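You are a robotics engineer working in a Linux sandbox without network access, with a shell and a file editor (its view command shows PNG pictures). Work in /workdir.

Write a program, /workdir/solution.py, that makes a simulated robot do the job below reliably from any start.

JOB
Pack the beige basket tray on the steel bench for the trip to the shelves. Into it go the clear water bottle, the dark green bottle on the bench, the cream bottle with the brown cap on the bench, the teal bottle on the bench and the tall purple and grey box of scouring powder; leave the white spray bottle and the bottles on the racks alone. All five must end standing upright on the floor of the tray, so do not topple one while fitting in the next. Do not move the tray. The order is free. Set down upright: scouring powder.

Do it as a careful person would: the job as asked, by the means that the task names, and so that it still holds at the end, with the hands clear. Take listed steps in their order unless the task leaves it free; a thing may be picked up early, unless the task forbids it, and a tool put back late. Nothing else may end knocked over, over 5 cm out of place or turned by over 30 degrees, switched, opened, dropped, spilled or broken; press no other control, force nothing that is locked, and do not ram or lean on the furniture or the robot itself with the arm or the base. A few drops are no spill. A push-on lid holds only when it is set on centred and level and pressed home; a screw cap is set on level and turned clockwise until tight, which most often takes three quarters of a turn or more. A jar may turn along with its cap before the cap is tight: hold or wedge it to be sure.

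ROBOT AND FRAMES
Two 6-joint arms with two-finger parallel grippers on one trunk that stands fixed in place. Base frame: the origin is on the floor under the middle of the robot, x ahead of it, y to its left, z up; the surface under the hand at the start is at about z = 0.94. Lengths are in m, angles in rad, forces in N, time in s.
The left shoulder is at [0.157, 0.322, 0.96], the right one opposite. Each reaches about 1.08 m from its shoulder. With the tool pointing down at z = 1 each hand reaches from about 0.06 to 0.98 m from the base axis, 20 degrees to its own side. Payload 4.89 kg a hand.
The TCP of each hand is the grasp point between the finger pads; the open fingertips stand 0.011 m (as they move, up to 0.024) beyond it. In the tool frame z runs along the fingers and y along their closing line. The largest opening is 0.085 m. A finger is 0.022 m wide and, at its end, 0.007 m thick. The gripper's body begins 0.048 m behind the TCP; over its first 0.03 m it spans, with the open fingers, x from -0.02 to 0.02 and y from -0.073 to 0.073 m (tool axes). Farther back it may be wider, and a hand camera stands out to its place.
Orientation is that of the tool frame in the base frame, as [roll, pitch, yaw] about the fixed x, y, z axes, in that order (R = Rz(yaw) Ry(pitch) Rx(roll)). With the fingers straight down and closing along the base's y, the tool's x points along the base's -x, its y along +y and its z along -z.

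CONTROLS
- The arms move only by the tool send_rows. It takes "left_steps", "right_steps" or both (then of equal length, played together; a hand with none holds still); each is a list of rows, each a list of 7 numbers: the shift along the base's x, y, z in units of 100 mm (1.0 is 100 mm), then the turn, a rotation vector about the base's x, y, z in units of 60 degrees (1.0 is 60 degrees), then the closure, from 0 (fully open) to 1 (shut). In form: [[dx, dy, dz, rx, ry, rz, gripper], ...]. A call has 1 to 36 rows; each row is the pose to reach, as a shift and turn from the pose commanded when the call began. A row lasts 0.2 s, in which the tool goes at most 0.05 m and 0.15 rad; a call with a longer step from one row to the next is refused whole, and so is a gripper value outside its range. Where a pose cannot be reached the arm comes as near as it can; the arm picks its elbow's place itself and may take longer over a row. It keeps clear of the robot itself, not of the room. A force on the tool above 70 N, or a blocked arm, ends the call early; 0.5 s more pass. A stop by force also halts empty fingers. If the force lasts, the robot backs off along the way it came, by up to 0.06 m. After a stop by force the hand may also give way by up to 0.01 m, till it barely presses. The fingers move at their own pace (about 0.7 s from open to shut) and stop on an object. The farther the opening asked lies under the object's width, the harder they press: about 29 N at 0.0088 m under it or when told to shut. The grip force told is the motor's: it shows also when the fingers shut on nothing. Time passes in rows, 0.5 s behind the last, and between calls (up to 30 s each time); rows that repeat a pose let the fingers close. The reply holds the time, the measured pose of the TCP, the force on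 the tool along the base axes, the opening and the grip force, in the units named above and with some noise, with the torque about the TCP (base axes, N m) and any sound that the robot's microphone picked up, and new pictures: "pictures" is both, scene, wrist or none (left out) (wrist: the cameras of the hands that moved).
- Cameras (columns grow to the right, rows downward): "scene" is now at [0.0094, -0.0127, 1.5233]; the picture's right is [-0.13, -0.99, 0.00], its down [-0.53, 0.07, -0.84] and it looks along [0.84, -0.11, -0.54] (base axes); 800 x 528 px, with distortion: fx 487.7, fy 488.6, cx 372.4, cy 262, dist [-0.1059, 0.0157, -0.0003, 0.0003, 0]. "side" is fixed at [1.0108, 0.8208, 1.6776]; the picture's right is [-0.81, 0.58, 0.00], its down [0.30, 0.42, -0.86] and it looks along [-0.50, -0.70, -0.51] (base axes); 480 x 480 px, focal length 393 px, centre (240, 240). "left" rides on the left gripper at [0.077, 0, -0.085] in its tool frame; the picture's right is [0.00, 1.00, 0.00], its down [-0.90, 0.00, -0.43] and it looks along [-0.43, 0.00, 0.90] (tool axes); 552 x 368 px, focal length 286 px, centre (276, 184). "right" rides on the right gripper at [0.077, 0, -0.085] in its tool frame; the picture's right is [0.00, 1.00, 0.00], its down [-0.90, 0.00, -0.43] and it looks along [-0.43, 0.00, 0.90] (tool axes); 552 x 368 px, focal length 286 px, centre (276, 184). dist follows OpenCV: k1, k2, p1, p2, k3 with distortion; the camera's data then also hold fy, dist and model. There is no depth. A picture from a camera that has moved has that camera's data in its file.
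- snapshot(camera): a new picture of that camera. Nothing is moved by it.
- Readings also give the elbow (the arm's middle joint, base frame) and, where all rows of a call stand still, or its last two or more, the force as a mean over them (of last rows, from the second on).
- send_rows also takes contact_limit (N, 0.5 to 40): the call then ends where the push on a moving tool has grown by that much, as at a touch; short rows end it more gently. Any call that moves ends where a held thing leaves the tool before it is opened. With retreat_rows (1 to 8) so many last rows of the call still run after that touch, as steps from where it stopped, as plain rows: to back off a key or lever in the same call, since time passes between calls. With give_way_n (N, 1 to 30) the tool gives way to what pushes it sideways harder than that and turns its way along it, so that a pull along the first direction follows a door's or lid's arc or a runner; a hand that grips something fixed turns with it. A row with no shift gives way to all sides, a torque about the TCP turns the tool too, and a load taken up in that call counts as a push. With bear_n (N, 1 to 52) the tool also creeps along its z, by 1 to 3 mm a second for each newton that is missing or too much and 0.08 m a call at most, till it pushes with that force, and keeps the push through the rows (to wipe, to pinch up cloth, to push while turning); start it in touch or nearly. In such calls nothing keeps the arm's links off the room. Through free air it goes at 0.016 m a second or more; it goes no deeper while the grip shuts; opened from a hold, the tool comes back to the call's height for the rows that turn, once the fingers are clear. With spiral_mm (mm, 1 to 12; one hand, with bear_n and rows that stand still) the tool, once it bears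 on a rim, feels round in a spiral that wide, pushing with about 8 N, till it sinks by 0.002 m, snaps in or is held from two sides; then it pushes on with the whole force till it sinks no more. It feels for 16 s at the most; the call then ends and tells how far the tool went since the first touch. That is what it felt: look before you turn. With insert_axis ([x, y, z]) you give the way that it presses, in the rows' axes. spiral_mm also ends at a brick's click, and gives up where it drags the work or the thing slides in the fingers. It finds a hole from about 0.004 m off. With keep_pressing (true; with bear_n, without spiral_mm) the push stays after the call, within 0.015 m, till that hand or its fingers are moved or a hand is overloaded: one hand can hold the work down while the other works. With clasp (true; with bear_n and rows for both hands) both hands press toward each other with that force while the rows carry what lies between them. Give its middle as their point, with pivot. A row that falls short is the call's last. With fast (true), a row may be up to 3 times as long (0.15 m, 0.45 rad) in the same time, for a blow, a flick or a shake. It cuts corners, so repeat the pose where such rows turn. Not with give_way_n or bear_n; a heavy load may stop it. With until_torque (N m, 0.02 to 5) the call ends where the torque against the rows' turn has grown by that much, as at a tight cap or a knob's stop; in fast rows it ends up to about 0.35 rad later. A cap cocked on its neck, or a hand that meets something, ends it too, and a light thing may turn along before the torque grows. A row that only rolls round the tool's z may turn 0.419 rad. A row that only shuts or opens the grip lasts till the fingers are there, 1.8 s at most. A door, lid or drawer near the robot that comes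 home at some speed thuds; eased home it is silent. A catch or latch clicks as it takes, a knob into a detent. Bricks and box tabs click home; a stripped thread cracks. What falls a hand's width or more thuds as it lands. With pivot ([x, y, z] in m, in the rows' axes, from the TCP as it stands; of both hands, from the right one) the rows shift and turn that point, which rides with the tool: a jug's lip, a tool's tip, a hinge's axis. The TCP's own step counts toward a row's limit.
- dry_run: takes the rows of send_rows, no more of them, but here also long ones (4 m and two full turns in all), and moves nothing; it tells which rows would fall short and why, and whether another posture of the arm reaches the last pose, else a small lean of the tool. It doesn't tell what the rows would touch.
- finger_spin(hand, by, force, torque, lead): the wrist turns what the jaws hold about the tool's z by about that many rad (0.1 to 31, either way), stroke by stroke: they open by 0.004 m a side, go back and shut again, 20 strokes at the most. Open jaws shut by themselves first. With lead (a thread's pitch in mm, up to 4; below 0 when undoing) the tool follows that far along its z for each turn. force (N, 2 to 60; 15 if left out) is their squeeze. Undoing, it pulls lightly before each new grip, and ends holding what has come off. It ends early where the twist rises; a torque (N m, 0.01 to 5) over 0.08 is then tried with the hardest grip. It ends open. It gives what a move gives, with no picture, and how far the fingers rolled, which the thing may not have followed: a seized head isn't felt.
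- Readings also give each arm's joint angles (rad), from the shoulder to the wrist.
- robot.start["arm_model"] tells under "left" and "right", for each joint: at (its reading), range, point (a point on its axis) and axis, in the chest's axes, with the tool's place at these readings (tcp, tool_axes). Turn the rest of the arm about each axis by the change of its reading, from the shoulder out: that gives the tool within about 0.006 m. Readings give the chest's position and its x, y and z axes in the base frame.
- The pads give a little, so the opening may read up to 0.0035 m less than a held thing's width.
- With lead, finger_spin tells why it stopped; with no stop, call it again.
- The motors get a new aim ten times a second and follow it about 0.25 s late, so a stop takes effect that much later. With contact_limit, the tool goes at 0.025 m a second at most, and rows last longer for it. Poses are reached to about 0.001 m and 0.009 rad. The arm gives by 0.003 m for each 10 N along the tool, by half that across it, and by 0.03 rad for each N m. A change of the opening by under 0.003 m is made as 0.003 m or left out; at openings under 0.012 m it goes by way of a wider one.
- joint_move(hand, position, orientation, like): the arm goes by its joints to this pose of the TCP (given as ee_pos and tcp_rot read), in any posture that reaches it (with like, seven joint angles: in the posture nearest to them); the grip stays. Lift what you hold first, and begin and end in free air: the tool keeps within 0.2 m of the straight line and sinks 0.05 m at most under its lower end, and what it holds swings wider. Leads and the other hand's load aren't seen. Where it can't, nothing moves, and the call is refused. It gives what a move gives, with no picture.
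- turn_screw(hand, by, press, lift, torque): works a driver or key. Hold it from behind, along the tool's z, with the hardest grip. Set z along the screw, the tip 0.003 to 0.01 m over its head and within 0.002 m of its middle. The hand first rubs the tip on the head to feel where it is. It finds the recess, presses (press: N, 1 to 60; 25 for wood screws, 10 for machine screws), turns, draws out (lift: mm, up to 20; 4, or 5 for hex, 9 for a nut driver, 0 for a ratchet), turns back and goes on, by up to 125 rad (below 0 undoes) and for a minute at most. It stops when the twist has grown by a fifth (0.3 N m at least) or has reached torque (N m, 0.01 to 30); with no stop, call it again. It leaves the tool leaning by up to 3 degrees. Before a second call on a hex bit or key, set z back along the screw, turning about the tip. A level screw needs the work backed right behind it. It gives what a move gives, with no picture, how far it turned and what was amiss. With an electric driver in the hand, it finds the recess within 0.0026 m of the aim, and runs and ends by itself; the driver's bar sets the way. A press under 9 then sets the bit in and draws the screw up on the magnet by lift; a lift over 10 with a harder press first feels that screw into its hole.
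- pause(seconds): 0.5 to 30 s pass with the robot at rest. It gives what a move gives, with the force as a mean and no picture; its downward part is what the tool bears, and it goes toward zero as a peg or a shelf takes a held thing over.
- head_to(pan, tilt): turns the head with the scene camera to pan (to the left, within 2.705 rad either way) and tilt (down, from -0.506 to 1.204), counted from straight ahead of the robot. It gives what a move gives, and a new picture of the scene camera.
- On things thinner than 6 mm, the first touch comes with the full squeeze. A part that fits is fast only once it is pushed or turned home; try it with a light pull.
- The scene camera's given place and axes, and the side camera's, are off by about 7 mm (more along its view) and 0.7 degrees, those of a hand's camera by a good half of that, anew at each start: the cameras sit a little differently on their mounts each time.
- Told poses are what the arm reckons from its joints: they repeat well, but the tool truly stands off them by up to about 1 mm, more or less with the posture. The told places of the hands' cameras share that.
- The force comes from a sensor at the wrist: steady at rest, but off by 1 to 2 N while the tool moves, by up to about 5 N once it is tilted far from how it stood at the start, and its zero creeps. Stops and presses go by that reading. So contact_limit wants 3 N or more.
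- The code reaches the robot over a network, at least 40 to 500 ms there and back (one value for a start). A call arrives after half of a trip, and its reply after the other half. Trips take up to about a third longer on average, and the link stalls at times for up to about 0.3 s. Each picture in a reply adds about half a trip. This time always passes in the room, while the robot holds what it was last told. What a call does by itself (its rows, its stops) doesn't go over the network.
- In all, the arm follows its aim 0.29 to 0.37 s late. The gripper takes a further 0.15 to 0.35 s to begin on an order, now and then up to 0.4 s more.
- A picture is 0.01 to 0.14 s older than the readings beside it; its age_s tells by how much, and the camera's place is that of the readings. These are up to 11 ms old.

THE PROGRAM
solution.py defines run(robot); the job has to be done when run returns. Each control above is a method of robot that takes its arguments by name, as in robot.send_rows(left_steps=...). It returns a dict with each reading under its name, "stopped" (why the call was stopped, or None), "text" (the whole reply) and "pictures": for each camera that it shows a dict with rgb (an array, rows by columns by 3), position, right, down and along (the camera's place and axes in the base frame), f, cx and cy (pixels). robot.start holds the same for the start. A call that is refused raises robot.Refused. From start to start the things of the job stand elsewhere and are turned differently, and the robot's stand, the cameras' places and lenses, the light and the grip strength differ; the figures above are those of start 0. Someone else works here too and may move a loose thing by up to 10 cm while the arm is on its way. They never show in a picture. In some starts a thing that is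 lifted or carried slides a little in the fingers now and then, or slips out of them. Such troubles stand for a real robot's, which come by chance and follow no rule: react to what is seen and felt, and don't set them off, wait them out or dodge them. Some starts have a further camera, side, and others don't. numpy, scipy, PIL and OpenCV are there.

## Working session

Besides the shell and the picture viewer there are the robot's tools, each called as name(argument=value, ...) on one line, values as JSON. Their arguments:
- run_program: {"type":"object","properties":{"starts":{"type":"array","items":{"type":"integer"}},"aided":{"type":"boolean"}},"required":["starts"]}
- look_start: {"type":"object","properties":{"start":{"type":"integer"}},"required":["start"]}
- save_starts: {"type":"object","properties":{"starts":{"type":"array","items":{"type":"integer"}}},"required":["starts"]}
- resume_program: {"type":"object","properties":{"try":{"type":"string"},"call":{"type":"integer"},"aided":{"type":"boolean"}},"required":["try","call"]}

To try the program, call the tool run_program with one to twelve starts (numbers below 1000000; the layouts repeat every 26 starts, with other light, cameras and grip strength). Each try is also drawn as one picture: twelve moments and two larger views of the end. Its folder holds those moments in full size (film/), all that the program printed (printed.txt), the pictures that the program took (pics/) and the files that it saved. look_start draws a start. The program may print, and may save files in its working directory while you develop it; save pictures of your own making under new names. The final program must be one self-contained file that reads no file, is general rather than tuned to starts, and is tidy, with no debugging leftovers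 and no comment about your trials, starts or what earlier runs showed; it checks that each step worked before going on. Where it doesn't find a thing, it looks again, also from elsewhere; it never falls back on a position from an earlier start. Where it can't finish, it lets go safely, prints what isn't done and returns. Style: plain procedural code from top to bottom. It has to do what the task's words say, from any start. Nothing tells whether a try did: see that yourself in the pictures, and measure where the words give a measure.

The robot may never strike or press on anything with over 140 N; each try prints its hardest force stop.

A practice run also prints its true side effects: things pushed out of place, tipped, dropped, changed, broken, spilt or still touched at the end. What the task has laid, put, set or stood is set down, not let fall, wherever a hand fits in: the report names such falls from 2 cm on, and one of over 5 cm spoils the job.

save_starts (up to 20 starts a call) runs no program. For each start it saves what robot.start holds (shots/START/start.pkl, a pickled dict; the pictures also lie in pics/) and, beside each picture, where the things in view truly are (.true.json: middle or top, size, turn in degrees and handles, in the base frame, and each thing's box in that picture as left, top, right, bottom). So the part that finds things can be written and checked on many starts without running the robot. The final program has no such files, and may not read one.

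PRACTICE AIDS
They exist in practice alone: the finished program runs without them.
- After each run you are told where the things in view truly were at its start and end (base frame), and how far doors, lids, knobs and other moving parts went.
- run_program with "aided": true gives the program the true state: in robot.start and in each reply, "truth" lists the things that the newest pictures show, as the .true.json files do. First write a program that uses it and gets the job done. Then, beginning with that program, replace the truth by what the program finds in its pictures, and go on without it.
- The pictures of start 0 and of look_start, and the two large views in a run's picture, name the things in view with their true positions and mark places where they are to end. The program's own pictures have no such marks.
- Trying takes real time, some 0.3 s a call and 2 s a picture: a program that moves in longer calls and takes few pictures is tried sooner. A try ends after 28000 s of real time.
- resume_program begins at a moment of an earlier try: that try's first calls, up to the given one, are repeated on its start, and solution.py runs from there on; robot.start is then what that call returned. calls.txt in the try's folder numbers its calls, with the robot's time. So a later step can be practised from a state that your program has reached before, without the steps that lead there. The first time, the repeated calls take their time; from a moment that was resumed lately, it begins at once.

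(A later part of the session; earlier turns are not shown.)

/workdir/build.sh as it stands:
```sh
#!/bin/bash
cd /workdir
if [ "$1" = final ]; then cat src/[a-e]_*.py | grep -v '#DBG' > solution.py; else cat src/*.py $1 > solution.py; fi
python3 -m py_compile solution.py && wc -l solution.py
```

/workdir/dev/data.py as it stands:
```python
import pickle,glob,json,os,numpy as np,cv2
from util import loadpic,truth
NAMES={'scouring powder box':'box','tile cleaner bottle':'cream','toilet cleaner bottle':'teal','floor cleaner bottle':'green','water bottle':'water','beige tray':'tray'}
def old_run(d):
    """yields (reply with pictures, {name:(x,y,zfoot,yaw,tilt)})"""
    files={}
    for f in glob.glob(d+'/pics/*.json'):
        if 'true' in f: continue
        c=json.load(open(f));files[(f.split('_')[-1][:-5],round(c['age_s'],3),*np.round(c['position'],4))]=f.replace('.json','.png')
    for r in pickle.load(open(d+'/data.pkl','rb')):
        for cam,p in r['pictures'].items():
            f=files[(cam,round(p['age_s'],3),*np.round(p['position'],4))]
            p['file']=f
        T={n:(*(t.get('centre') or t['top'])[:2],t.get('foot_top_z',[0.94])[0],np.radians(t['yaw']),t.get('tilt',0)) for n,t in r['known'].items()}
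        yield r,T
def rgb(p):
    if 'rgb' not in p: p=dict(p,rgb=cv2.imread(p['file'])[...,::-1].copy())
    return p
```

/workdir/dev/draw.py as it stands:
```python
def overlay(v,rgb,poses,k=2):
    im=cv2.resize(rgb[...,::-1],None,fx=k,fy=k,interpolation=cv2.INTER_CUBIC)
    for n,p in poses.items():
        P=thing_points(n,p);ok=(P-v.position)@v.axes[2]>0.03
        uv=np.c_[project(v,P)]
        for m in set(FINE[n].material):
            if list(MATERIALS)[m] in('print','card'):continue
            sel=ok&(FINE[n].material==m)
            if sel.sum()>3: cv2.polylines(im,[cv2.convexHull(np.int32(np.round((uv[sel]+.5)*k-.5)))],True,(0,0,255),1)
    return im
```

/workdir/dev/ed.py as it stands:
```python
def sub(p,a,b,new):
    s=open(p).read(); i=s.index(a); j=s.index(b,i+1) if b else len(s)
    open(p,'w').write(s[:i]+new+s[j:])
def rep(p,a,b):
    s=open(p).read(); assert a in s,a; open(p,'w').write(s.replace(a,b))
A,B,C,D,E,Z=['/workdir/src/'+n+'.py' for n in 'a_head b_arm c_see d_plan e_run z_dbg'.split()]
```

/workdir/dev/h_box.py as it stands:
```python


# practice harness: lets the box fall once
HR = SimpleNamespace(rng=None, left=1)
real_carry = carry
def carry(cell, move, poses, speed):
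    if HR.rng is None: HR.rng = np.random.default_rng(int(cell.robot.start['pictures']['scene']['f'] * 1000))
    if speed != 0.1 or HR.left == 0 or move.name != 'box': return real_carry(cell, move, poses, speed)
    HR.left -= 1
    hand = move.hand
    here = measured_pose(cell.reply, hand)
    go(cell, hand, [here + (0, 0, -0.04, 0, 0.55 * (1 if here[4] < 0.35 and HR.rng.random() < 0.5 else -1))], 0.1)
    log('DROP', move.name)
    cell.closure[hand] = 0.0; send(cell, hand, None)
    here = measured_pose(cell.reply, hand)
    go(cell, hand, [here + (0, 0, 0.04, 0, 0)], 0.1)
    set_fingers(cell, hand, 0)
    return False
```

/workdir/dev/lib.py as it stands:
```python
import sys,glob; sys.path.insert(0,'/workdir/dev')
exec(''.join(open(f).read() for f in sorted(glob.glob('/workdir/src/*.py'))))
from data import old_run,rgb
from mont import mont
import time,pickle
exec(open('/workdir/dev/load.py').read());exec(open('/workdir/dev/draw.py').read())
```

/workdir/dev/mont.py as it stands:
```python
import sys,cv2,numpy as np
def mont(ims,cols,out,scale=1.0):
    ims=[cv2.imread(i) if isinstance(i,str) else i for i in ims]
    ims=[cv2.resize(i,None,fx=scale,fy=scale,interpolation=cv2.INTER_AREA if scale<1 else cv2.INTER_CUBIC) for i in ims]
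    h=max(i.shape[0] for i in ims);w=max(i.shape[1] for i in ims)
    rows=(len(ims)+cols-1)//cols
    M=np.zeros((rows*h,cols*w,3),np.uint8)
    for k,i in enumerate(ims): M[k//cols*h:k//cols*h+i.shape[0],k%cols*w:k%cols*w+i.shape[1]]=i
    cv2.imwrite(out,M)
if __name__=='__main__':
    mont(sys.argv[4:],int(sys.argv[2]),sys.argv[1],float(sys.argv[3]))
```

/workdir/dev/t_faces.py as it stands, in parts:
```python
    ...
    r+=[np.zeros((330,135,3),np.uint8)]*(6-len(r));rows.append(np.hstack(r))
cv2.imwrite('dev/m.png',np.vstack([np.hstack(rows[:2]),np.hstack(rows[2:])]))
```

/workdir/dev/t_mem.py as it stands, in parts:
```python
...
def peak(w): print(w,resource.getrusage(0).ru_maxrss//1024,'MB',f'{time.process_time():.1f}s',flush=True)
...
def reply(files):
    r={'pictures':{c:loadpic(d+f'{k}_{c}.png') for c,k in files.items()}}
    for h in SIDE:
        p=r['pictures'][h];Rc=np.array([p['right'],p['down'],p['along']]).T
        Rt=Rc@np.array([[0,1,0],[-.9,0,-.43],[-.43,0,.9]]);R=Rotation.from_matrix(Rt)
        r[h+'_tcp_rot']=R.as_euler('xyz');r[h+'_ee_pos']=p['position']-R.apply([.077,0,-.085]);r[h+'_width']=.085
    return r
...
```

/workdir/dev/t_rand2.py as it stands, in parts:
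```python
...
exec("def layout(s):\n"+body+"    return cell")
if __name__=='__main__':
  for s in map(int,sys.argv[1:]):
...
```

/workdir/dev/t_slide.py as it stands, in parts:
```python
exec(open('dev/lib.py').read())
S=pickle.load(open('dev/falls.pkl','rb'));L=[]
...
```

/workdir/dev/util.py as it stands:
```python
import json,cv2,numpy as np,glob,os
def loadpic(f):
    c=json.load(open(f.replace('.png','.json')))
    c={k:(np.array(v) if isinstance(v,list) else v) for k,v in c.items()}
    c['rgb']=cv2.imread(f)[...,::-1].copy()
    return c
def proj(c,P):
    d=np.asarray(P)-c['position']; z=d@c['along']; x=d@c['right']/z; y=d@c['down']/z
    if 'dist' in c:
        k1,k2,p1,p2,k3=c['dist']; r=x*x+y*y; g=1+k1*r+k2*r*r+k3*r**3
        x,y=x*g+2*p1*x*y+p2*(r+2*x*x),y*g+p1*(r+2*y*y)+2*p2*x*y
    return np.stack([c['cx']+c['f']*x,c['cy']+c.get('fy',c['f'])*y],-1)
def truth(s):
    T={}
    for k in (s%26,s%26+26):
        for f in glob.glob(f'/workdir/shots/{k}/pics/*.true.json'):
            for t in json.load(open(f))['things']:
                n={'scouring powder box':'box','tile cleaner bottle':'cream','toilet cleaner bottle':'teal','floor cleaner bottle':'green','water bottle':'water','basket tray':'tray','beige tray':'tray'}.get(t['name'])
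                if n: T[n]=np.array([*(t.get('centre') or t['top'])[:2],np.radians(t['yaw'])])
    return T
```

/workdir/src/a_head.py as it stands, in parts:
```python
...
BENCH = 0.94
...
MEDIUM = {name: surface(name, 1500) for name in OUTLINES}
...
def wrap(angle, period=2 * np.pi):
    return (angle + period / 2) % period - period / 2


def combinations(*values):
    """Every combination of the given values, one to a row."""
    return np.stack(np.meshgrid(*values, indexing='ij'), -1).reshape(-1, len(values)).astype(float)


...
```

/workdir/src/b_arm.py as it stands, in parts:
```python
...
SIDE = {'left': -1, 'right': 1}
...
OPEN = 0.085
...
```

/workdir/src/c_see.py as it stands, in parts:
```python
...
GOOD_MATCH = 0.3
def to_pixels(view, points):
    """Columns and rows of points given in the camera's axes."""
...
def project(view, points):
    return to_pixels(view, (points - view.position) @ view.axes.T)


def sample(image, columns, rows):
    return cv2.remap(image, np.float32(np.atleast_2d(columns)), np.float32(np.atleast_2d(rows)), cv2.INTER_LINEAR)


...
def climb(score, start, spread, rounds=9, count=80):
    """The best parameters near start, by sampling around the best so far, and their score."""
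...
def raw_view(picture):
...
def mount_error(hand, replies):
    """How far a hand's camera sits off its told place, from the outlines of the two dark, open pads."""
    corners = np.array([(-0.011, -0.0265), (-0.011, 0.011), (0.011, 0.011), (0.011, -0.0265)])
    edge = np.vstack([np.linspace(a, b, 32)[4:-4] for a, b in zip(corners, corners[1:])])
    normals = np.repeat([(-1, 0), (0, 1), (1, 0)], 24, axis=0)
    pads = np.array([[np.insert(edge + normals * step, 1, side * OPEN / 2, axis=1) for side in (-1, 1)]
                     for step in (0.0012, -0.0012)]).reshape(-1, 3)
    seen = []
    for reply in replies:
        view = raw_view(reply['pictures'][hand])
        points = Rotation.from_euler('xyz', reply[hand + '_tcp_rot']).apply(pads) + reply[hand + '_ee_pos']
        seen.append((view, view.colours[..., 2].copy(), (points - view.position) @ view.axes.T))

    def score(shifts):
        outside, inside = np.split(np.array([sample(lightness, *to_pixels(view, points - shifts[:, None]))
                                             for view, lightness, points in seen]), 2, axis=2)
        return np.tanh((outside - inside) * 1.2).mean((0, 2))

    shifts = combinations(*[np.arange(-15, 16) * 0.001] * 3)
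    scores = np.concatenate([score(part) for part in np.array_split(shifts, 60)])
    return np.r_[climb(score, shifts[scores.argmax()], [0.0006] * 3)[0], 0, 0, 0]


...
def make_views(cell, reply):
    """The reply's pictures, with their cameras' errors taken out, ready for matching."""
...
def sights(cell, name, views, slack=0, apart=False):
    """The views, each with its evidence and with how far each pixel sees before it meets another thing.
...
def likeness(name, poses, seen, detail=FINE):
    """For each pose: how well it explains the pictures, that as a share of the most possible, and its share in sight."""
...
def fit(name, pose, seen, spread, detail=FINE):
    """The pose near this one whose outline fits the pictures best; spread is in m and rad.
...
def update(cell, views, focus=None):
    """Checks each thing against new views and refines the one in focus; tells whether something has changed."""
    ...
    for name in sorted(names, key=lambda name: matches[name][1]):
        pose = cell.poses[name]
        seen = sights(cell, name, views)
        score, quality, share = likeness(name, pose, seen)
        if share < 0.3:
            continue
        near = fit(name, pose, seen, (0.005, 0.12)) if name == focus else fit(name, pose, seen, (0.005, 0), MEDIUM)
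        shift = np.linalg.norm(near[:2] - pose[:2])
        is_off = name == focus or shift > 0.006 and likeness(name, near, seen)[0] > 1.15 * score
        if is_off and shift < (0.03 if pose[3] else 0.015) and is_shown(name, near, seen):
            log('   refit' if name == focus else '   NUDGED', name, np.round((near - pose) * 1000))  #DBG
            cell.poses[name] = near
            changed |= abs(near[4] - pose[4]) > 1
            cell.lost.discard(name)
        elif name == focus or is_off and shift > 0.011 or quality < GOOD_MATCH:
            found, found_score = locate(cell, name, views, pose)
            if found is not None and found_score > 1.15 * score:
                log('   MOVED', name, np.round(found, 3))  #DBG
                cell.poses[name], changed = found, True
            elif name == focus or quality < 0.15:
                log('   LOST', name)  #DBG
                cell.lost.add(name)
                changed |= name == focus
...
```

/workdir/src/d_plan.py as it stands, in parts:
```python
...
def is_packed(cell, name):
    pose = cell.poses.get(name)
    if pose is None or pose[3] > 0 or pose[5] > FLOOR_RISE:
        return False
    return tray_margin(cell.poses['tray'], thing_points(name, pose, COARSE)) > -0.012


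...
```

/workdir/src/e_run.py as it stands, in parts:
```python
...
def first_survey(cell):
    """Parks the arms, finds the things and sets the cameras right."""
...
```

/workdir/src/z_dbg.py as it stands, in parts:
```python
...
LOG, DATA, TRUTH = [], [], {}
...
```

```bash
cd /workdir; for d in runs/0{10,15,16,18,19,20}_*; do [ -f $d/log.txt ] || continue; awk -v d=$d '/^MOVE /{m=$2" from "$6","$7} /left the tool/{print d, m, "slip at", $4,$5,$6,$7; s=1} /^   FOUND|^   MOVED/{if(s){print "     ->",$0; s=0}}' $d/log.txt; done | sed 's/runs\///; s/\[//g; s/\]//g' | paste -s | sed 's/\t     ->   / -> /g; s/\t/\n/g' | tr -s ' ' | cut -c1-150
```

```text
010_start121 box from 0.282,1.123 slip at 0.764 0.122 1.234 133
015_start141 cream from 0.947,0.061 slip at 0.951 0.061 1.212 -> FOUND cream 0.954 0.056 1.392 0. 0. 0. 
015_start141 box from 0.574,0.394 slip at 0.617 0.336 1.211 -> FOUND box 0.591 0.372 1.052 0. 0. 0. 
018_start202 teal from 0.763,-0.271 slip at 0.765 -0.272 1.264 -> FOUND teal 0.767 -0.271 2.253 0. 0. 0. 
018_start202 green from 0.458,-0.513 slip at 0.458 -0.513 1.256
018_start210 cream from 0.872,-0.163 slip at 0.873 -0.162 1.243 -> FOUND cream 0.874 -0.16 0.473 0. 0. 0. 
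018_start210 box from 0.832,0.303 slip at 0.809 0.25 1.22 -> FOUND box 0.889 0.407 4.213 1.568 4.209 0. 
019_start203 teal from 0.847,-0.381 slip at 0.853 -0.382 1.218 -> FOUND teal 0.852 -0.38 2.684 0. 0. 0. 
019_start203 teal from 0.848,-0.379 slip at 0.854 -0.38 1.27 -> FOUND teal 0.858 -0.376 -0.425 0. 0. 0. 
019_start204 teal from 0.811,-0.501 slip at 0.81 -0.5 1.222 -> FOUND teal 0.815 -0.502 2.069 0. 0. 0. 
019_start210 cream from 0.871,-0.162 slip at 0.762 -0.088 1.269 -> FOUND cream 0.801 -0.119 -0.186 0. 0. 0. 
019_start210 box from 0.831,0.303 slip at 0.831 0.303 1.219 -> FOUND box 0.831 0.304 -0.431 0. 0. 0. 
020_start212 box from 0.806,0.249 slip at 0.804 0.246 1.184 -> FOUND box 0.807 0.247 0.454 0. 0. 0. 
020_start214 box from 0.571,0.354 slip at 0.642 0.203 1.222 -> FOUND box 0.781 0.279 5.852 1.605 5.901 0. 
020_start215 cream from 0.89,0.036 slip at 0.892 0.036 1.247 -> FOUND cream 0.763 0.094 4.61 1.6 2.768 0. 
020_start215 cream from 0.681,0.19 slip at 0.681 0.19 1.209 -> FOUND cream 0.685 0.19 1.338 0. 0. 0. 
020_start215 teal from 0.727,-0.392 slip at 0.73 -0.393 1.221 -> FOUND teal 0.729 -0.39 -0.367 0. 0. 0. 
020_start215 teal from 0.726,-0.39 slip at 0.729 -0.391 1.225 -> FOUND teal 0.728 -0.392 -0.37 0. 0. 0. 
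```

```bash
cd /workdir; export OMP_NUM_THREADS=1 OPENBLAS_NUM_THREADS=1; cat > dev/t_first.py <<'E'
import sys,glob,pickle,numpy as np
sys.path.insert(0,'dev')
from util import truth
for d in sorted(sum((glob.glob(f'runs/{a}_*') for a in sys.argv[1:]),[])):
    try: D=pickle.load(open(d+'/data.pkl','rb'))
    except Exception: continue
    c=[r for r in D if 'cell' in r][0]['cell'];T=truth(int(d.split('start')[1])%26)
    print(d[-3:],' '.join(f"{n[:2]} {1000*(c['poses'][n][0]-T[n][0]):3.0f},{1000*(c['poses'][n][1]-T[n][1]):3.0f} |" for n in ('tray','cream','box','teal','green','water') if n in c['poses']))
E
python3 dev/t_first.py 018 020
```

```text
200 tr   3, -4 | cr   4, -4 | bo   4, -3 | te   5, -4 | gr   2, -4 | wa   2, -2 |
202 tr  -1, -0 | cr  -2,  0 | bo  -1, -2 | te  -2,  1 | gr  -0,  0 | wa  -1, -2 |
203 tr  -1, -0 | cr  -3, -2 | bo  -1, -2 | te  -6,  1 | gr  -2,  1 | wa  -0, -2 |
204 tr   3, -1 | cr   6, -2 | bo   7, -1 | te   1, -3 | gr   1, -2 | wa   3,  1 |
205 tr  -0,  1 | cr  -0,  0 | bo  -0, -0 | te  -0, -0 | gr  -1,  0 | wa   0, -1 |
207 tr  -1,  1 | cr  -4,  0 | bo  -3, -0 | te  -1,  0 | gr  -1,  0 | wa  -2, -1 |
208 tr  -0,  1 | cr  -5,  1 | bo  -5,  1 | te  -1,  3 | gr   0,  2 | wa  -3,  1 |
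209 tr   1, -1 | cr   2, -1 | bo   0, -1 | te  -1, -0 | gr   0, -0 | wa   0, -1 |
210 tr   2, -0 | cr   2, -2 | bo   2, -1 | te  -0, -3 | gr  -0, -2 | wa   1,  0 |
211 tr   3, -1 | cr   1, -0 | bo   0, -0 | te   1, -1 | gr   1, -1 | wa   1, -0 |
212 tr   2,  3 | cr   2,  3 | bo   2,  4 | te  -0,  1 | gr   1,  2 | wa   0,  3 |
213 tr   1, -1 | cr  -2, -0 | bo  -2, -1 | te  -3,  1 | gr  -0, -0 | wa   0, -1 |
214 tr  -3,  2 | cr -11, -0 | bo  -2, -2 | te -11,  3 | gr  -4,  5 | wa  -4, -1 |
215 tr   0, -1 | cr  -1, -0 | bo  -2, -2 | te  -3,  0 | gr  -2, -0 | wa   0, -0 |
216 tr   1, -2 | cr   4, -0 | bo  -1, -2 | te   2, -2 | gr  -0, -1 | wa  -0, -1 |
217 tr   2,  4 | cr  -5,  7 | bo  -2,  3 | te  -0, 11 | gr   1,  9 | wa   0, -1 |
218 tr   2,  2 | cr   0, -0 | bo  -1, -1 | te  -0, -0 | gr  -0,  1 | wa   1,  2 |
219 tr   1,  1 | cr  -1,  3 | bo  -2,  0 | te  -0,  1 | gr   1,  0 | wa  -1,  1 |
220 tr   3,  1 | cr   1,  3 | bo  -2,  1 | te   2,  1 | gr   3,  1 | wa  -1,  0 |
221 tr   3, -0 | cr   2, -2 | bo   2, -1 | te  -1, -2 | gr   1, -2 | wa   2, -0 |
222 tr   1,  0 | cr  -2,  1 | bo  -1, -1 | te   1,  2 | gr   1,  2 | wa  -1, -0 |
223 tr   2, -1 | cr   2, -2 | bo   2, -3 | te  -0, -1 | gr   0, -0 | wa   2, -2 |
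```

```bash
cd /workdir; export OMP_NUM_THREADS=1 OPENBLAS_NUM_THREADS=1; cat > dev/t_cal.py <<'E'
exec(open('dev/lib.py').read())
from util import loadpic,truth
def reply(d,files):
    r={'pictures':{c:loadpic(d+f'{k}_{c}.png') for c,k in files.items()}}
    for h in SIDE:
        p=r['pictures'][h];Rc=np.array([p['right'],p['down'],p['along']]).T
        Rt=Rc@np.array([[0,1,0],[-.9,0,-.43],[-.43,0,.9]]);R=Rotation.from_matrix(Rt)
        r[h+'_tcp_rot']=R.as_euler('xyz');r[h+'_ee_pos']=p['position']-R.apply([.077,0,-.085]);r[h+'_width']=.085
    return r
def setup(run):
    d=run+'/pics/'
    start=reply(d,dict(scene='000',left='000',right='000'));parked=reply(d,dict(scene='005',left='006',right='007'))
    globals().update(go=lambda *a,**k:True,pictures=lambda *a:parked)
    return SimpleNamespace(robot=SimpleNamespace(start=start,head_to=lambda **k:0),reply=start,poses={},held=None,placed=set(),lost=set(),last_seen={},failures=[]),start,parked
if __name__=='__main__':
  ims=[]
  for run in sys.argv[1:]:
    cell,start,parked=setup(run);T=truth(int(run.split('start')[1])%26)
    real=calibrate
    def calibrate(cell,views):
        print('mount',{c:(e[:3]*1000).round(1) for c,e in cell.errors.items()})
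        for v in views:
            out=[]
            for n,p in cell.poses.items():
                seen=sights(cell,n,[v])
                if likeness(n,p,seen)[2]>0.6:
                    own=fit(n,p,seen,(0.007,0),MEDIUM);q=likeness(n,own,seen)[1]
                    h={'water':.2,'tray':.04}.get(n,.14)+BENCH
                    e=np.ravel(project(v,np.r_[own[:2],h]))-np.ravel(project(v,np.r_[T[n][:2],h]))
                    out.append(f'{n[:2]} {e[0]:.1f},{e[1]:.1f} q{q:.1f} yaw{np.degrees(wrap(p[2]-T[n][2],np.pi/2 if n=="box" else np.pi)):.0f}')
            print('  ',v.camera,' | '.join(out))
        real(cell,views)
    v=first_survey(cell);calibrate=real
    print(run[-3:],' '.join(f"{n[:2]} {1000*(p[0]-T[n][0]):3.0f},{1000*(p[1]-T[n][1]):3.0f} |" for n,p in cell.poses.items()),LOG[-1])
    for r in (start,parked):
        for w in make_views(cell,r)[1:]: ims.append(cv2.resize(overlay(w,r['pictures'][w.camera]['rgb'],cell.poses),(414,276)))
  mont(ims,4,'dev/m.png')
E
python3 dev/t_cal.py runs/020_start214 runs/020_start217
```

```text
mount {'scene': array([0., 0., 0.]), 'left': array([ 2.2, -0.4, -2.4]), 'right': array([ 1.9,  3.3, -1.1])}
   scene tr -1.2,0.9 q0.4 yaw-10 | cr -3.7,4.7 q0.6 yaw2 | bo -3.4,4.7 q0.7 yaw-1 | te -4.5,1.7 q0.7 yaw6 | gr -3.7,0.5 q0.7 yaw3 | wa -2.5,3.7 q0.7 yaw37
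   left tr -7.7,-0.4 q0.2 yaw-10 | cr -3.7,-1.4 q0.6 yaw2 | bo -2.3,-0.7 q0.9 yaw-1 | te -3.4,-2.3 q0.6 yaw6 | wa -3.2,-0.6 q0.4 yaw37
   right tr -4.7,1.1 q0.2 yaw-10 | cr -2.6,-2.8 q0.5 yaw2 | te -1.3,-1.9 q0.8 yaw6 | gr -1.2,-1.1 q0.7 yaw3
   scene tr -1.0,0.5 q0.4 yaw-10 | cr -3.0,3.9 q0.5 yaw2 | bo -2.4,5.4 q0.7 yaw-1 | gr -2.9,0.2 q0.7 yaw3 | wa -1.7,3.7 q0.6 yaw37
   left wa -2.8,-1.6 q0.7 yaw37
   right gr -5.3,-2.3 q0.7 yaw3
214 tr  -1,  4 | cr -10, -0 | bo  -2, -2 | te  -9,  2 | gr  -3,  3 | wa  -3, -2 | errors {'scene': [2.2, -1.6, 0.4, 2.9, 4.5, 10.9], 'left': [1.6, -0.5, -2.3, -1.0, 4.7, -3.5], 'right': [-0.0, 2.9, -0.9, -3.6, 17.6, -1.0]}
mount {'scene': array([0., 0., 0.]), 'left': array([-3.3, -0.4,  3.2]), 'right': array([-0.2, -0. , -7.1])}
   scene tr 5.4,1.6 q0.8 yaw1 | cr 4.0,1.4 q0.7 yaw-2 | bo 1.9,1.2 q0.8 yaw4 | wa 3.7,2.8 q0.8 yaw32
   left tr 0.9,-0.3 q0.8 yaw1 | cr 0.7,-1.4 q0.6 yaw-2 | bo 0.6,-0.3 q0.8 yaw4 | wa 1.7,-0.6 q0.7 yaw32
   right tr -1.9,0.7 q0.8 yaw1 | cr 0.6,0.4 q0.7 yaw-2 | te 0.1,1.8 q0.8 yaw4 | gr 0.1,1.6 q0.5 yaw17 | wa 0.4,-0.8 q0.6 yaw32
   scene tr 2.3,1.1 q0.8 yaw1 | cr 3.0,1.3 q0.7 yaw-2 | bo 1.3,1.2 q0.8 yaw4 | te 4.3,1.6 q0.8 yaw4 | gr 3.2,2.0 q0.7 yaw17 | wa 2.6,3.3 q0.8 yaw32
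   left tr 2.2,-1.0 q0.8 yaw1 | wa -1.9,2.5 q0.7 yaw32
   right tr -0.9,1.3 q0.8 yaw1
217 tr   3, -1 | cr   0, -0 | bo   1, -1 | te   1,  1 | gr   2,  1 | wa   1, -2 | errors {'scene': [-3.2, -4.3, 6.5, -0.4, -2.3, -1.1], 'left': [-3.0, -0.7, 3.3, -2.7, -4.5, -5.7], 'right': [0.1, 0.1, -7.2, 1.2, -1.3, 4.8]}
```

View /workdir/dev/m.png

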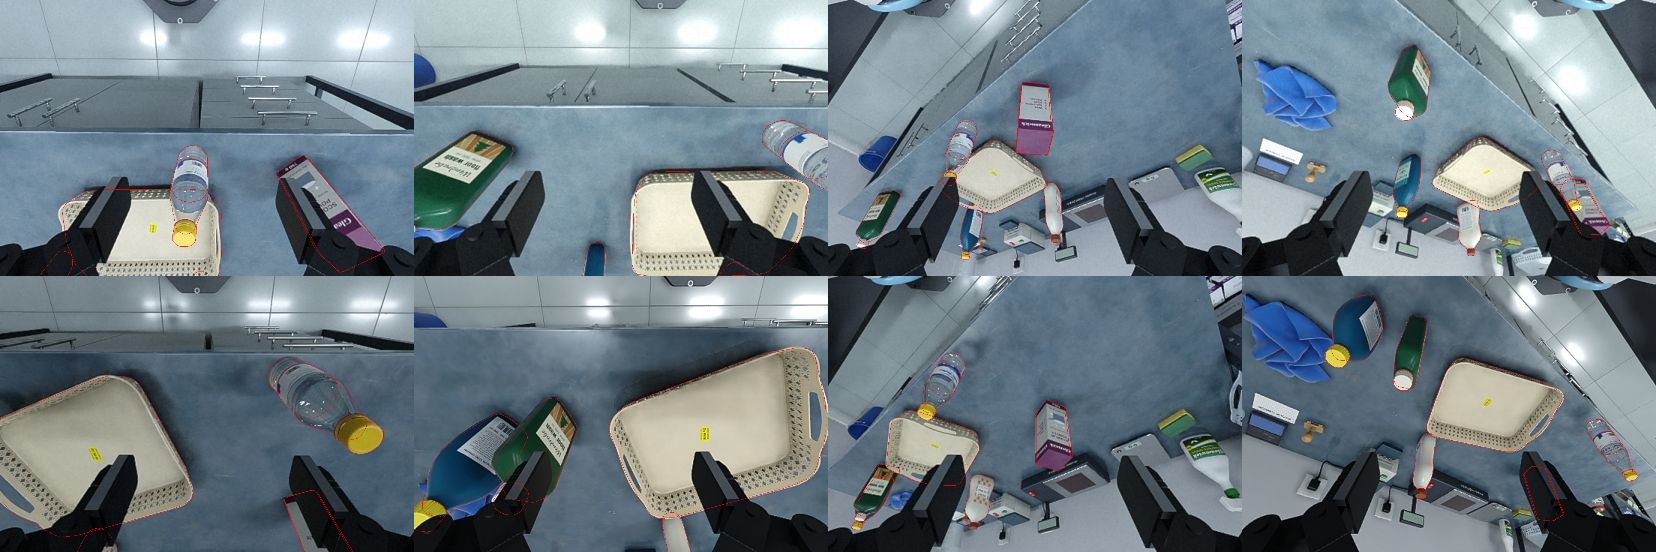

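```bash
cd /workdir; export OMP_NUM_THREADS=1 OPENBLAS_NUM_THREADS=1; cat > dev/t_mount.py <<'E'
src=open('dev/t_cal.py').read().split("if __name__")[0];exec(src)
corners = np.array([(-0.011, -0.0265), (-0.011, 0.011), (0.011, 0.011), (0.011, -0.0265)])
edge = np.vstack([np.linspace(a, b, 32)[4:-4] for a, b in zip(corners, corners[1:])])
normals = np.repeat([(-1, 0), (0, 1), (1, 0)], 24, axis=0)
pads = np.array([[np.insert(edge + normals * step, 1, side * OPEN / 2, axis=1) for side in (-1, 1)] for step in (0.0012, -0.0012)]).reshape(-1, 3)
ims=[]
for run in sys.argv[1:]:
    cell,start,parked=setup(run)
    for hand in SIDE:
        seen=[]
        for reply_ in (start,parked):
            view = raw_view(reply_['pictures'][hand])
            points = Rotation.from_euler('xyz', reply_[hand + '_tcp_rot']).apply(pads) + reply_[hand + '_ee_pos']
            seen.append((view, view.colours[..., 2].copy(), (points - view.position) @ view.axes.T))
        def score(shifts):
            outside, inside = np.split(np.array([sample(l, *to_pixels(view, points - shifts[:, None])) for view, l, points in seen]), 2, axis=2)
            return np.tanh((outside - inside) * 1.2).mean((0, 2))
        shifts = combinations(*[np.arange(-15, 16) * 0.001] * 3)
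        s=np.concatenate([score(p) for p in np.array_split(shifts,60)]);res=[]
        for k in range(2):
            b=shifts[s.argmax()];res.append((*climb(score,b,[.0006]*3),s.max()));s[np.linalg.norm(shifts-b,axis=1)<.006]=-9
        if res[1][1]>res[0][1]-.12:
            print(run[-3:],hand,[((b*1000).round(1).tolist(),round(float(v),2),round(float(g),2)) for b,v,g in res])
            im=cv2.resize(np.uint8((parked['pictures'][hand]['rgb'][...,::-1]/255)**.6*255),None,fx=3,fy=3)
            for (b,_,_),col in zip(res,((0,0,255),(0,255,0))):
                P=seen[1][2];u,v=to_pixels(seen[1][0],(P[:144]+P[144:])/2-b)
                for a,c in zip(u,v): cv2.circle(im,(int(a*3+1),int(c*3+1)),1,col,-1)
            ims.append(cv2.resize(im[560:1080,200:1456],(754,312)))
if ims: mont(ims[:4],2,'dev/m.png')
E
python3 dev/t_mount.py runs/020_start217 $(ls -d runs/020_* runs/018_* runs/016_* runs/015_*| grep -v 217)
```

```text
140 left [([2.5, 3.2, 10.1], 0.8, 0.64), ([2.5, 3.5, 9.6], 0.79, 0.4)]
143 left [([-1.6, 1.6, 11.6], 0.83, 0.69), ([-1.6, 1.8, 11.6], 0.82, 0.44)]
144 left [([1.9, 1.6, 7.9], 0.8, 0.78), ([1.9, 1.7, 7.8], 0.8, 0.51)]
202 left [([3.1, 1.7, 5.2], 0.73, 0.7), ([2.9, 1.0, 5.8], 0.67, 0.53)]
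203 right [([0.4, 2.3, 10.5], 0.79, 0.68), ([0.6, 2.5, 10.0], 0.76, 0.39)]
206 left [([-2.5, 2.6, 6.4], 0.79, 0.65), ([-2.4, 2.9, 6.6], 0.76, 0.51)]
207 left [([-0.3, 1.4, 9.5], 0.79, 0.71), ([-0.3, 1.5, 9.4], 0.79, 0.44)]
216 left [([2.4, -1.0, -2.4], 0.69, 0.59), ([-1.6, 1.2, 8.7], 0.58, 0.56)]
219 right [([-0.5, 4.5, 9.7], 0.74, 0.61), ([-0.7, 4.3, 9.7], 0.7, 0.35)]
```

View /workdir/dev/m.png

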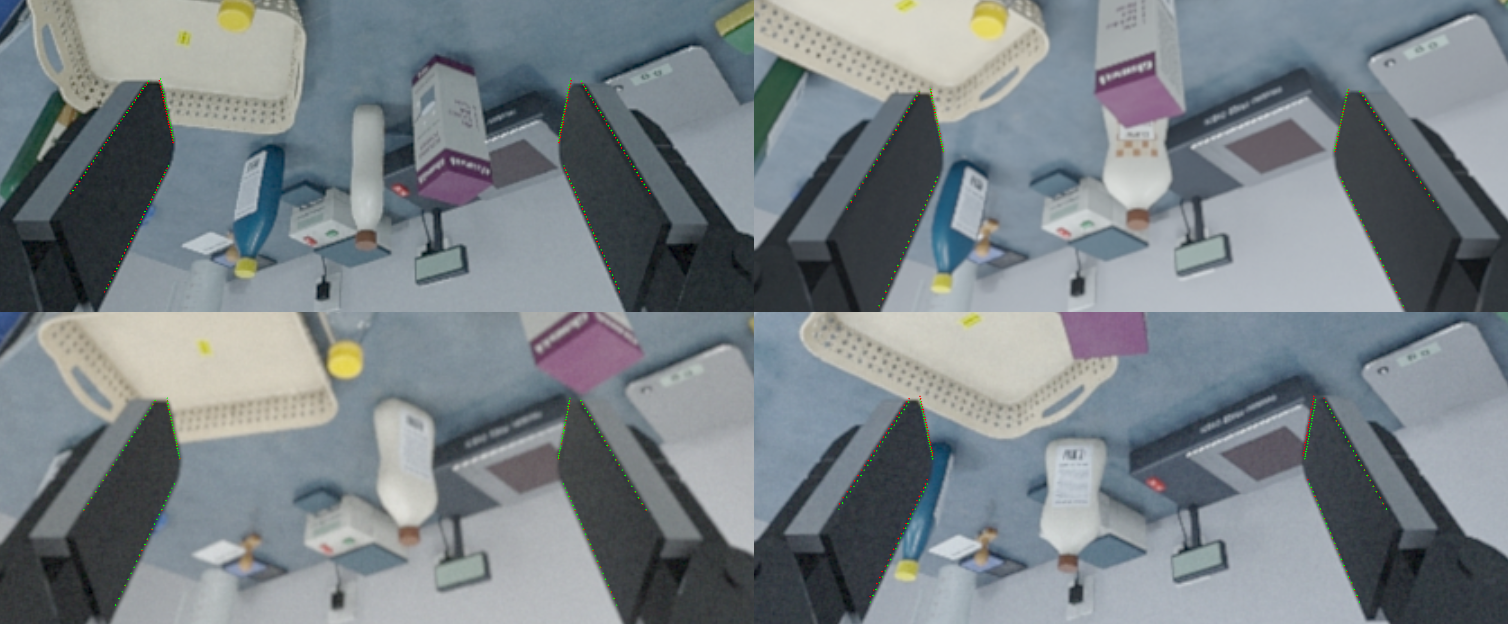

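```bash
cd /workdir; export OMP_NUM_THREADS=1 OPENBLAS_NUM_THREADS=1; python3 - <<'E'
exec(open('dev/ed.py').read())
rep(C,"""    return np.r_[climb(score, shifts[scores.argmax()], [0.0006] * 3)[0], 0, 0, 0]
""","""    peaks = [climb(score, shifts[k], [0.0006] * 3) for k in np.argsort(-scores)[:15]]
    return np.r_[max(peaks, key=lambda peak: peak[1])[0], 0, 0, 0]
""")
rep(C,"is_off = name == focus or shift > 0.006 and likeness(name, near, seen)[0] > 1.15 * score","is_off = name == focus or shift > 0.012 and likeness(name, near, seen)[0] > 1.15 * score")
rep(C,"shift < (0.03 if pose[3] else 0.015)","shift < (0.03 if pose[3] else 0.018)")
rep(C,"elif name == focus or is_off and shift > 0.011 or quality < GOOD_MATCH:","elif is_off or quality < GOOD_MATCH:")
E
cat > dev/t_cal2.py <<'E'
src=open('dev/t_cal.py').read().split("if __name__")[0];exec(src)
def errs(cell,T): return [round(1000*np.linalg.norm(p[:2]-T[n][:2])) for n,p in cell.poses.items()]
A=[]
for run in sys.argv[1:]:
    cell,start,parked=setup(run);T=truth(int(run.split('start')[1])%26)
    views=first_survey(cell);a=errs(cell,T)
    cell.errors0=dict(cell.errors)
    # second pass from the raw errors, with the better poses
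    cell.errors={'scene':np.zeros(6),**{h:mount_error(h,(start,parked)) for h in SIDE}}
    views=make_views(cell,parked);calibrate(cell,views+make_views(cell,start))
    for name, pose in cell.poses.items(): cell.poses[name] = fit(name, pose, sights(cell, name, views), (0.003, 0.2))
    b=errs(cell,T);print(run[-3:],a,b,flush=True);A.append((max(a),max(b)))
print(np.mean(A,0))
E
(python3 dev/t_cal2.py runs/020_* > /tmp/a.txt &  python3 dev/t_cal2.py runs/018_* > /tmp/b.txt; wait); cat /tmp/a.txt /tmp/b.txt
```

```text
212 [3, 3, 3, 1, 2, 3] [5, 6, 5, 4, 4, 4]
213 [2, 1, 1, 2, 1, 2] [2, 1, 1, 2, 1, 2]
214 [3, 10, 3, 9, 4, 3] [3, 8, 3, 8, 3, 3]
215 [1, 2, 2, 3, 2, 1] [2, 2, 3, 3, 2, 1]
216 [2, 2, 2, 2, 1, 1] [1, 1, 2, 1, 1, 1]
217 [3, 0, 1, 1, 2, 2] [3, 1, 1, 1, 1, 2]
218 [2, 1, 2, 1, 1, 2] [2, 1, 2, 1, 1, 2]
219 [2, 3, 3, 2, 1, 2] [3, 4, 3, 2, 1, 2]
220 [2, 2, 3, 1, 2, 2] [2, 3, 4, 2, 2, 2]
221 [3, 2, 1, 3, 3, 2] [4, 2, 2, 2, 3, 3]
222 [1, 2, 2, 2, 2, 2] [0, 2, 2, 2, 2, 2]
223 [3, 3, 5, 2, 1, 3] [2, 1, 3, 1, 1, 2]
[3.41666667 3.58333333]
200 [3, 5, 3, 5, 4, 2] [0, 2, 0, 3, 2, 2]
201 [2, 2, 1, 1, 2, 1] [2, 1, 1, 1, 2, 1]
202 [1, 2, 1, 2, 1, 1] [2, 3, 2, 3, 1, 2]
203 [4, 5, 4, 8, 4, 2] [1, 3, 3, 5, 3, 2]
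204 [4, 7, 7, 2, 2, 5] [5, 11, 10, 4, 3, 7]
205 [0, 1, 2, 1, 1, 0] [1, 1, 2, 0, 1, 0]
206 [5, 3, 2, 3, 2, 1] [5, 3, 2, 4, 2, 2]
207 [1, 3, 2, 1, 1, 1] [2, 2, 2, 0, 1, 1]
208 [1, 5, 6, 2, 2, 2] [2, 6, 7, 3, 2, 3]
209 [2, 2, 0, 1, 0, 1] [2, 2, 1, 1, 1, 1]
210 [2, 2, 2, 2, 2, 2] [2, 2, 2, 3, 2, 1]
211 [4, 2, 2, 2, 2, 2] [2, 1, 1, 1, 0, 1]
[4.         3.91666667]
```

```bash
cd /workdir; python3 - <<'E'
exec(open('dev/ed.py').read())
rep('dev/h_box.py',"0.55 * (1 if here[4] < 0.35 and HR.rng.random() < 0.5 else -1)","-0.55")
E
cat >> dev/h_box.py <<'E'
real_next = next_move
def next_move(cell):
    if HR.left == 0 and is_packed(cell, 'box'): return None
    return real_next(cell)
E
./build.sh dev/h_box.py
```

```text
1261 solution.py
```

run_program(starts=[200,213,216,217,219,221], aided=true)

```text
start 200: the program ran to its end; ended at 276 s after 100 calls; force stops 0; side effects: none; picture: runs/025_start200/film.png
truly, at the start (base frame, m): scouring powder box middle [0.619, 0.227, 1.04], turned -105.0 degrees; beige tray top [0.489, -0.059, 0.943], turned 95.0 degrees; tile cleaner bottle middle [0.785, -0.139, 1.051], turned -120.0 degrees; toilet cleaner bottle middle [0.91, -0.514, 1.051], turned 20.0 degrees; floor cleaner bottle middle [0.477, -0.349, 1.051], turned 30.0 degrees; water bottle middle [0.483, 0.36, 1.046], turned 42.0 degrees; bottle cap middle [0.477, -0.349, 1.156], turned 30.0 degrees; lid middle [0.483, 0.36, 1.15], turned 42.0 degrees; bottle cap middle [0.785, -0.139, 1.156], turned -120.0 degrees; basket tray middle [0.489, -0.059, 0.978], turned 95.0 degrees
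truly, at the end (base frame, m): scouring powder box middle [0.542, 0.036, 1.043], turned -87.0 degrees; beige tray top [0.489, -0.059, 0.943], turned 95.0 degrees; tile cleaner bottle middle [0.536, -0.065, 1.054], turned 175.0 degrees; toilet cleaner bottle middle [0.91, -0.514, 1.051], turned 20.0 degrees; floor cleaner bottle middle [0.477, -0.349, 1.051], turned 30.0 degrees; water bottle middle [0.483, 0.36, 1.046], turned 42.0 degrees; bottle cap middle [0.477, -0.349, 1.156], turned 30.0 degrees; lid middle [0.483, 0.36, 1.15], turned 42.0 degrees
truly, parts that move: price checker switch turns from 8 (shut) to -8 (open) degrees: 8 at the start, 8 to 8 on the way, 8 at the end; print key slides from 0 (shut) to 3 (open) mm: -0 at the start, -0 to -0 on the way, -0 at the end; printer switch turns from 8 (shut) to -8 (open) degrees: 8 at the start, 8 to 8 on the way, 8 at the end; top drawer unit drawer slides from 0 (shut) to 465 (open) mm: 0 at the start, 0 to 0 on the way, 0 at the end; kitchen scale tare button slides from 0 (shut) to 2 (open) mm: -0 at the start, -0 to -0 on the way, -0 at the end; second drawer unit drawer slides from 0 (shut) to 465 (open) mm: 0 at the start, 0 to 0 on the way, 0 at the end
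Not standing in the tray: teal, green, water
cpu 81s moves 5 slips 0 FOUND:box

start 213: the program ran to its end; ended at 172 s after 67 calls; force stops 0; side effects: none; picture: runs/025_start213/film.png
truly, at the start (base frame, m): scouring powder box middle [0.902, 0.24, 1.04], turned -164.0 degrees; beige tray top [0.578, 0.073, 0.943], turned -78.0 degrees; tile cleaner bottle middle [0.929, -0.06, 1.051], turned -134.0 degrees; toilet cleaner bottle middle [0.918, -0.381, 1.051], turned 51.0 degrees; floor cleaner bottle middle [0.595, -0.448, 1.051], turned -27.0 degrees; water bottle middle [0.607, 0.398, 1.046], turned -117.0 degrees; lid middle [0.607, 0.398, 1.15], turned -117.0 degrees; bottle cap middle [0.595, -0.448, 1.156], turned -27.0 degrees; basket tray middle [0.578, 0.073, 0.978], turned -78.0 degrees
truly, at the end (base frame, m): scouring powder box middle [0.624, 0.176, 1.043], turned 100.0 degrees; beige tray top [0.578, 0.073, 0.943], turned -78.0 degrees; tile cleaner bottle middle [0.63, 0.072, 1.054], turned 173.0 degrees; toilet cleaner bottle middle [0.918, -0.381, 1.051], turned 51.0 degrees; floor cleaner bottle middle [0.595, -0.448, 1.051], turned -27.0 degrees; water bottle middle [0.607, 0.398, 1.046], turned -117.0 degrees; bottle cap middle [0.595, -0.448, 1.156], turned -27.0 degrees; lid middle [0.607, 0.398, 1.15], turned -117.0 degrees
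truly, parts that move: print key slides from 0 (shut) to 3 (open) mm: -0 at the start, -0 to -0 on the way, -0 at the end; printer switch turns from 8 (shut) to -8 (open) degrees: 8 at the start, 8 to 8 on the way, 8 at the end; price checker switch turns from 8 (shut) to -8 (open) degrees: 8 at the start, 8 to 8 on the way, 8 at the end; printer lid turns from 0 (shut) to 100 (open) degrees: -0 at the start, -0 to -0 on the way, -0 at the end; kitchen scale tare button slides from 0 (shut) to 2 (open) mm: -0 at the start, -0 to -0 on the way, -0 at the end
Not standing in the tray: teal, green, water
cpu 55s moves 3 slips 0 FOUND:box

start 216: the program ran to its end; ended at 232 s after 87 calls; force stops 0; side effects: scouring powder tipped; water tipped; scouring powder was dropped, not set down; picture: runs/025_start216/film.png
truly, at the start (base frame, m): scouring powder box middle [0.531, 0.333, 1.04], turned -9.0 degrees; beige tray top [0.525, -0.022, 0.943], turned 4.0 degrees; tile cleaner bottle middle [0.884, 0.012, 1.051], turned 137.0 degrees; toilet cleaner bottle middle [0.689, -0.464, 1.051], turned -7.0 degrees; floor cleaner bottle middle [0.444, -0.37, 1.051], turned -57.0 degrees; water bottle middle [0.546, 0.217, 1.046], turned -12.0 degrees; bottle cap middle [0.444, -0.37, 1.156], turned -57.0 degrees; lid middle [0.546, 0.217, 1.15], turned -12.0 degrees; bottle cap middle [0.689, -0.464, 1.156], turned -7.0 degrees; basket tray middle [0.525, -0.022, 0.978], turned 4.0 degrees
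truly, at the end (base frame, m): scouring powder box middle [0.574, 0.276, 0.977], turned 90.0 degrees; beige tray top [0.525, -0.025, 0.943], turned 4.0 degrees; tile cleaner bottle middle [0.63, -0.063, 1.054], turned 98.0 degrees; toilet cleaner bottle middle [0.49, 0.021, 1.054], turned -62.0 degrees; floor cleaner bottle middle [0.442, -0.085, 1.054], turned -49.0 degrees; water bottle middle [0.604, 0.178, 0.972], turned 65.0 degrees
truly, parts that move: price checker switch turns from 8 (shut) to -8 (open) degrees: 8 at the start, 8 to 8 on the way, 8 at the end; print key slides from 0 (shut) to 3 (open) mm: -0 at the start, -0 to -0 on the way, -0 at the end; printer switch turns from 8 (shut) to -8 (open) degrees: 8 at the start, 8 to 8 on the way, 8 at the end; top drawer unit drawer slides from 0 (shut) to 465 (open) mm: 0 at the start, 0 to 0 on the way, 0 at the end
Not standing in the tray: box, water
cpu 73s moves 4 slips 0 MOVED:water FOUND:box

start 217: the program ran to its end; ended at 279 s after 99 calls; force stops 0; side effects: none; picture: runs/025_start217/film.png
truly, at the start (base frame, m): scouring powder box middle [0.727, 0.283, 1.04], turned -157.0 degrees; beige tray top [0.582, -0.18, 0.943], turned 112.0 degrees; tile cleaner bottle middle [0.868, -0.226, 1.051], turned -166.0 degrees; toilet cleaner bottle middle [0.568, -0.601, 1.051], turned 43.0 degrees; floor cleaner bottle middle [0.539, -0.492, 1.051], turned -155.0 degrees; water bottle middle [0.407, 0.19, 1.046], turned -175.0 degrees; lid middle [0.407, 0.19, 1.15], turned -175.0 degrees; bottle cap middle [0.539, -0.492, 1.156], turned -155.0 degrees; bottle cap middle [0.568, -0.601, 1.156], turned 43.0 degrees; basket tray middle [0.582, -0.18, 0.978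], turned 112.0 degrees
truly, at the end (base frame, m): scouring powder box middle [0.604, -0.076, 1.043], turned -71.0 degrees; beige tray top [0.582, -0.18, 0.943], turned 112.0 degrees; tile cleaner bottle middle [0.633, -0.181, 1.054], turned -179.0 degrees; toilet cleaner bottle middle [0.568, -0.601, 1.051], turned 43.0 degrees; floor cleaner bottle middle [0.539, -0.492, 1.051], turned -155.0 degrees; water bottle middle [0.407, 0.19, 1.046], turned -175.0 degrees; bottle cap middle [0.539, -0.492, 1.156], turned -155.0 degrees; bottle cap middle [0.568, -0.601, 1.156], turned 43.0 degrees; lid middle [0.407, 0.19, 1.15], turned -175.0 degrees
truly, parts that move: print key slides from 0 (shut) to 3 (open) mm: -0 at the start, -0 to -0 on the way, -0 at the end; printer switch turns from 8 (shut) to -8 (open) degrees: 8 at the start, 8 to 8 on the way, 8 at the end; price checker switch turns from 8 (shut) to -8 (open) degrees: 8 at the start, 8 to 8 on the way, 8 at the end; printer lid turns from 0 (shut) to 100 (open) degrees: -0 at the start, -0 to -0 on the way, -0 at the end; kitchen scale tare button slides from 0 (shut) to 2 (open) mm: -0 at the start, -0 to -0 on the way, -0 at the end; top drawer unit drawer slides from 0 (shut) to 465 (open) mm: 0 at the start, 0 to 0 on the way, 0 at the end; second drawer unit drawer slides from 0 (shut) to 465 (open) mm: 0 at the start, 0 to 0 on the way, 0 at the end
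Not standing in the tray: teal, green, water
cpu 77s moves 5 slips 0 FOUND:box

start 219: the program ran to its end; ended at 226 s after 84 calls; force stops 0; side effects: none; picture: runs/025_start219/film.png
truly, at the start (base frame, m): scouring powder box middle [0.574, 0.395, 1.04], turned -30.0 degrees; beige tray top [0.65, -0.05, 0.943], turned -90.0 degrees; tile cleaner bottle middle [0.956, 0.058, 1.051], turned -106.0 degrees; toilet cleaner bottle middle [0.842, -0.426, 1.051], turned -79.0 degrees; floor cleaner bottle middle [0.488, -0.306, 1.051], turned 139.0 degrees; water bottle middle [0.553, 0.21, 1.046], turned 43.0 degrees; lid middle [0.553, 0.21, 1.15], turned 43.0 degrees; bottle cap middle [0.488, -0.306, 1.156], turned 139.0 degrees; basket tray middle [0.65, -0.05, 0.978], turned -90.0 degrees
truly, at the end (base frame, m): scouring powder box middle [0.59, 0.008, 1.043], turned 3.0 degrees; beige tray top [0.65, -0.05, 0.943], turned -90.0 degrees; tile cleaner bottle middle [0.7, -0.059, 1.054], turned -166.0 degrees; toilet cleaner bottle middle [0.842, -0.426, 1.051], turned -79.0 degrees; floor cleaner bottle middle [0.488, -0.306, 1.051], turned 139.0 degrees; water bottle middle [0.553, 0.21, 1.046], turned 43.0 degrees; bottle cap middle [0.488, -0.306, 1.156], turned 139.0 degrees; lid middle [0.553, 0.21, 1.15], turned 43.0 degrees
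truly, parts that move: price checker switch turns from 8 (shut) to -8 (open) degrees: 8 at the start, 8 to 8 on the way, 8 at the end; print key slides from 0 (shut) to 3 (open) mm: -0 at the start, -0 to -0 on the way, -0 at the end; printer switch turns from 8 (shut) to -8 (open) degrees: 8 at the start, 8 to 8 on the way, 8 at the end; top drawer unit drawer slides from 0 (shut) to 465 (open) mm: 0 at the start, 0 to 0 on the way, 0 at the end; second drawer unit drawer slides from 0 (shut) to 465 (open) mm: 0 at the start, 0 to 0 on the way, 0 at the end
Not standing in the tray: teal, green, water
cpu 70s moves 4 slips 0 FOUND:box

start 221: the program ran to its end; ended at 293 s after 112 calls; force stops 0; side effects: none; picture: runs/025_start221/film.png
truly, at the start (base frame, m): scouring powder box middle [0.694, 0.266, 1.04], turned -13.0 degrees; beige tray top [0.506, -0.008, 0.943], turned -175.0 degrees; tile cleaner bottle middle [0.884, 0.106, 1.051], turned -129.0 degrees; toilet cleaner bottle middle [0.861, -0.31, 1.051], turned -12.0 degrees; floor cleaner bottle middle [0.479, -0.273, 1.051], turned -68.0 degrees; water bottle middle [0.501, 0.248, 1.046], turned -91.0 degrees; bottle cap middle [0.479, -0.273, 1.156], turned -68.0 degrees; lid middle [0.501, 0.248, 1.15], turned -91.0 degrees; basket tray middle [0.506, -0.008, 0.978], turned -175.0 degrees; bottle cap middle [0.861, -0.31, 1.156], turned -12.0 degrees
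truly, at the end (base frame, m): scouring powder box middle [0.522, 0.051, 1.043], turned 74.0 degrees; beige tray top [0.506, -0.008, 0.943], turned -175.0 degrees; tile cleaner bottle middle [0.613, -0.018, 1.054], turned -87.0 degrees; toilet cleaner bottle middle [0.861, -0.31, 1.051], turned -12.0 degrees; floor cleaner bottle middle [0.479, -0.273, 1.051], turned -68.0 degrees; water bottle middle [0.501, 0.248, 1.046], turned -91.0 degrees; bottle cap middle [0.479, -0.273, 1.156], turned -68.0 degrees; lid middle [0.501, 0.248, 1.15], turned -91.0 degrees
truly, parts that move: price checker switch turns from 8 (shut) to -8 (open) degrees: 8 at the start, 8 to 8 on the way, 8 at the end; print key slides from 0 (shut) to 3 (open) mm: -0 at the start, -0 to -0 on the way, -0 at the end; printer switch turns from 8 (shut) to -8 (open) degrees: 8 at the start, 8 to 8 on the way, 8 at the end; top drawer unit drawer slides from 0 (shut) to 465 (open) mm: 0 at the start, 0 to 0 on the way, 0 at the end; second drawer unit drawer slides from 0 (shut) to 465 (open) mm: 0 at the start, 0 to 0 on the way, 0 at the end; kitchen scale tare button slides from 0 (shut) to 2 (open) mm: -0 at the start, -0 to -0 on the way, -0 at the end
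solution.py:422: RuntimeWarning: invalid value encountered in divide
  result = np.array([score, score / (1 + (in_sight * weight).sum((0, 2))), (in_sight.sum(2) / pixels.sum(2)).max(0)])
Not standing in the tray: teal, green, water
cpu 98s moves 6 slips 0 FOUND:box MOVED:box MOVED:box
```

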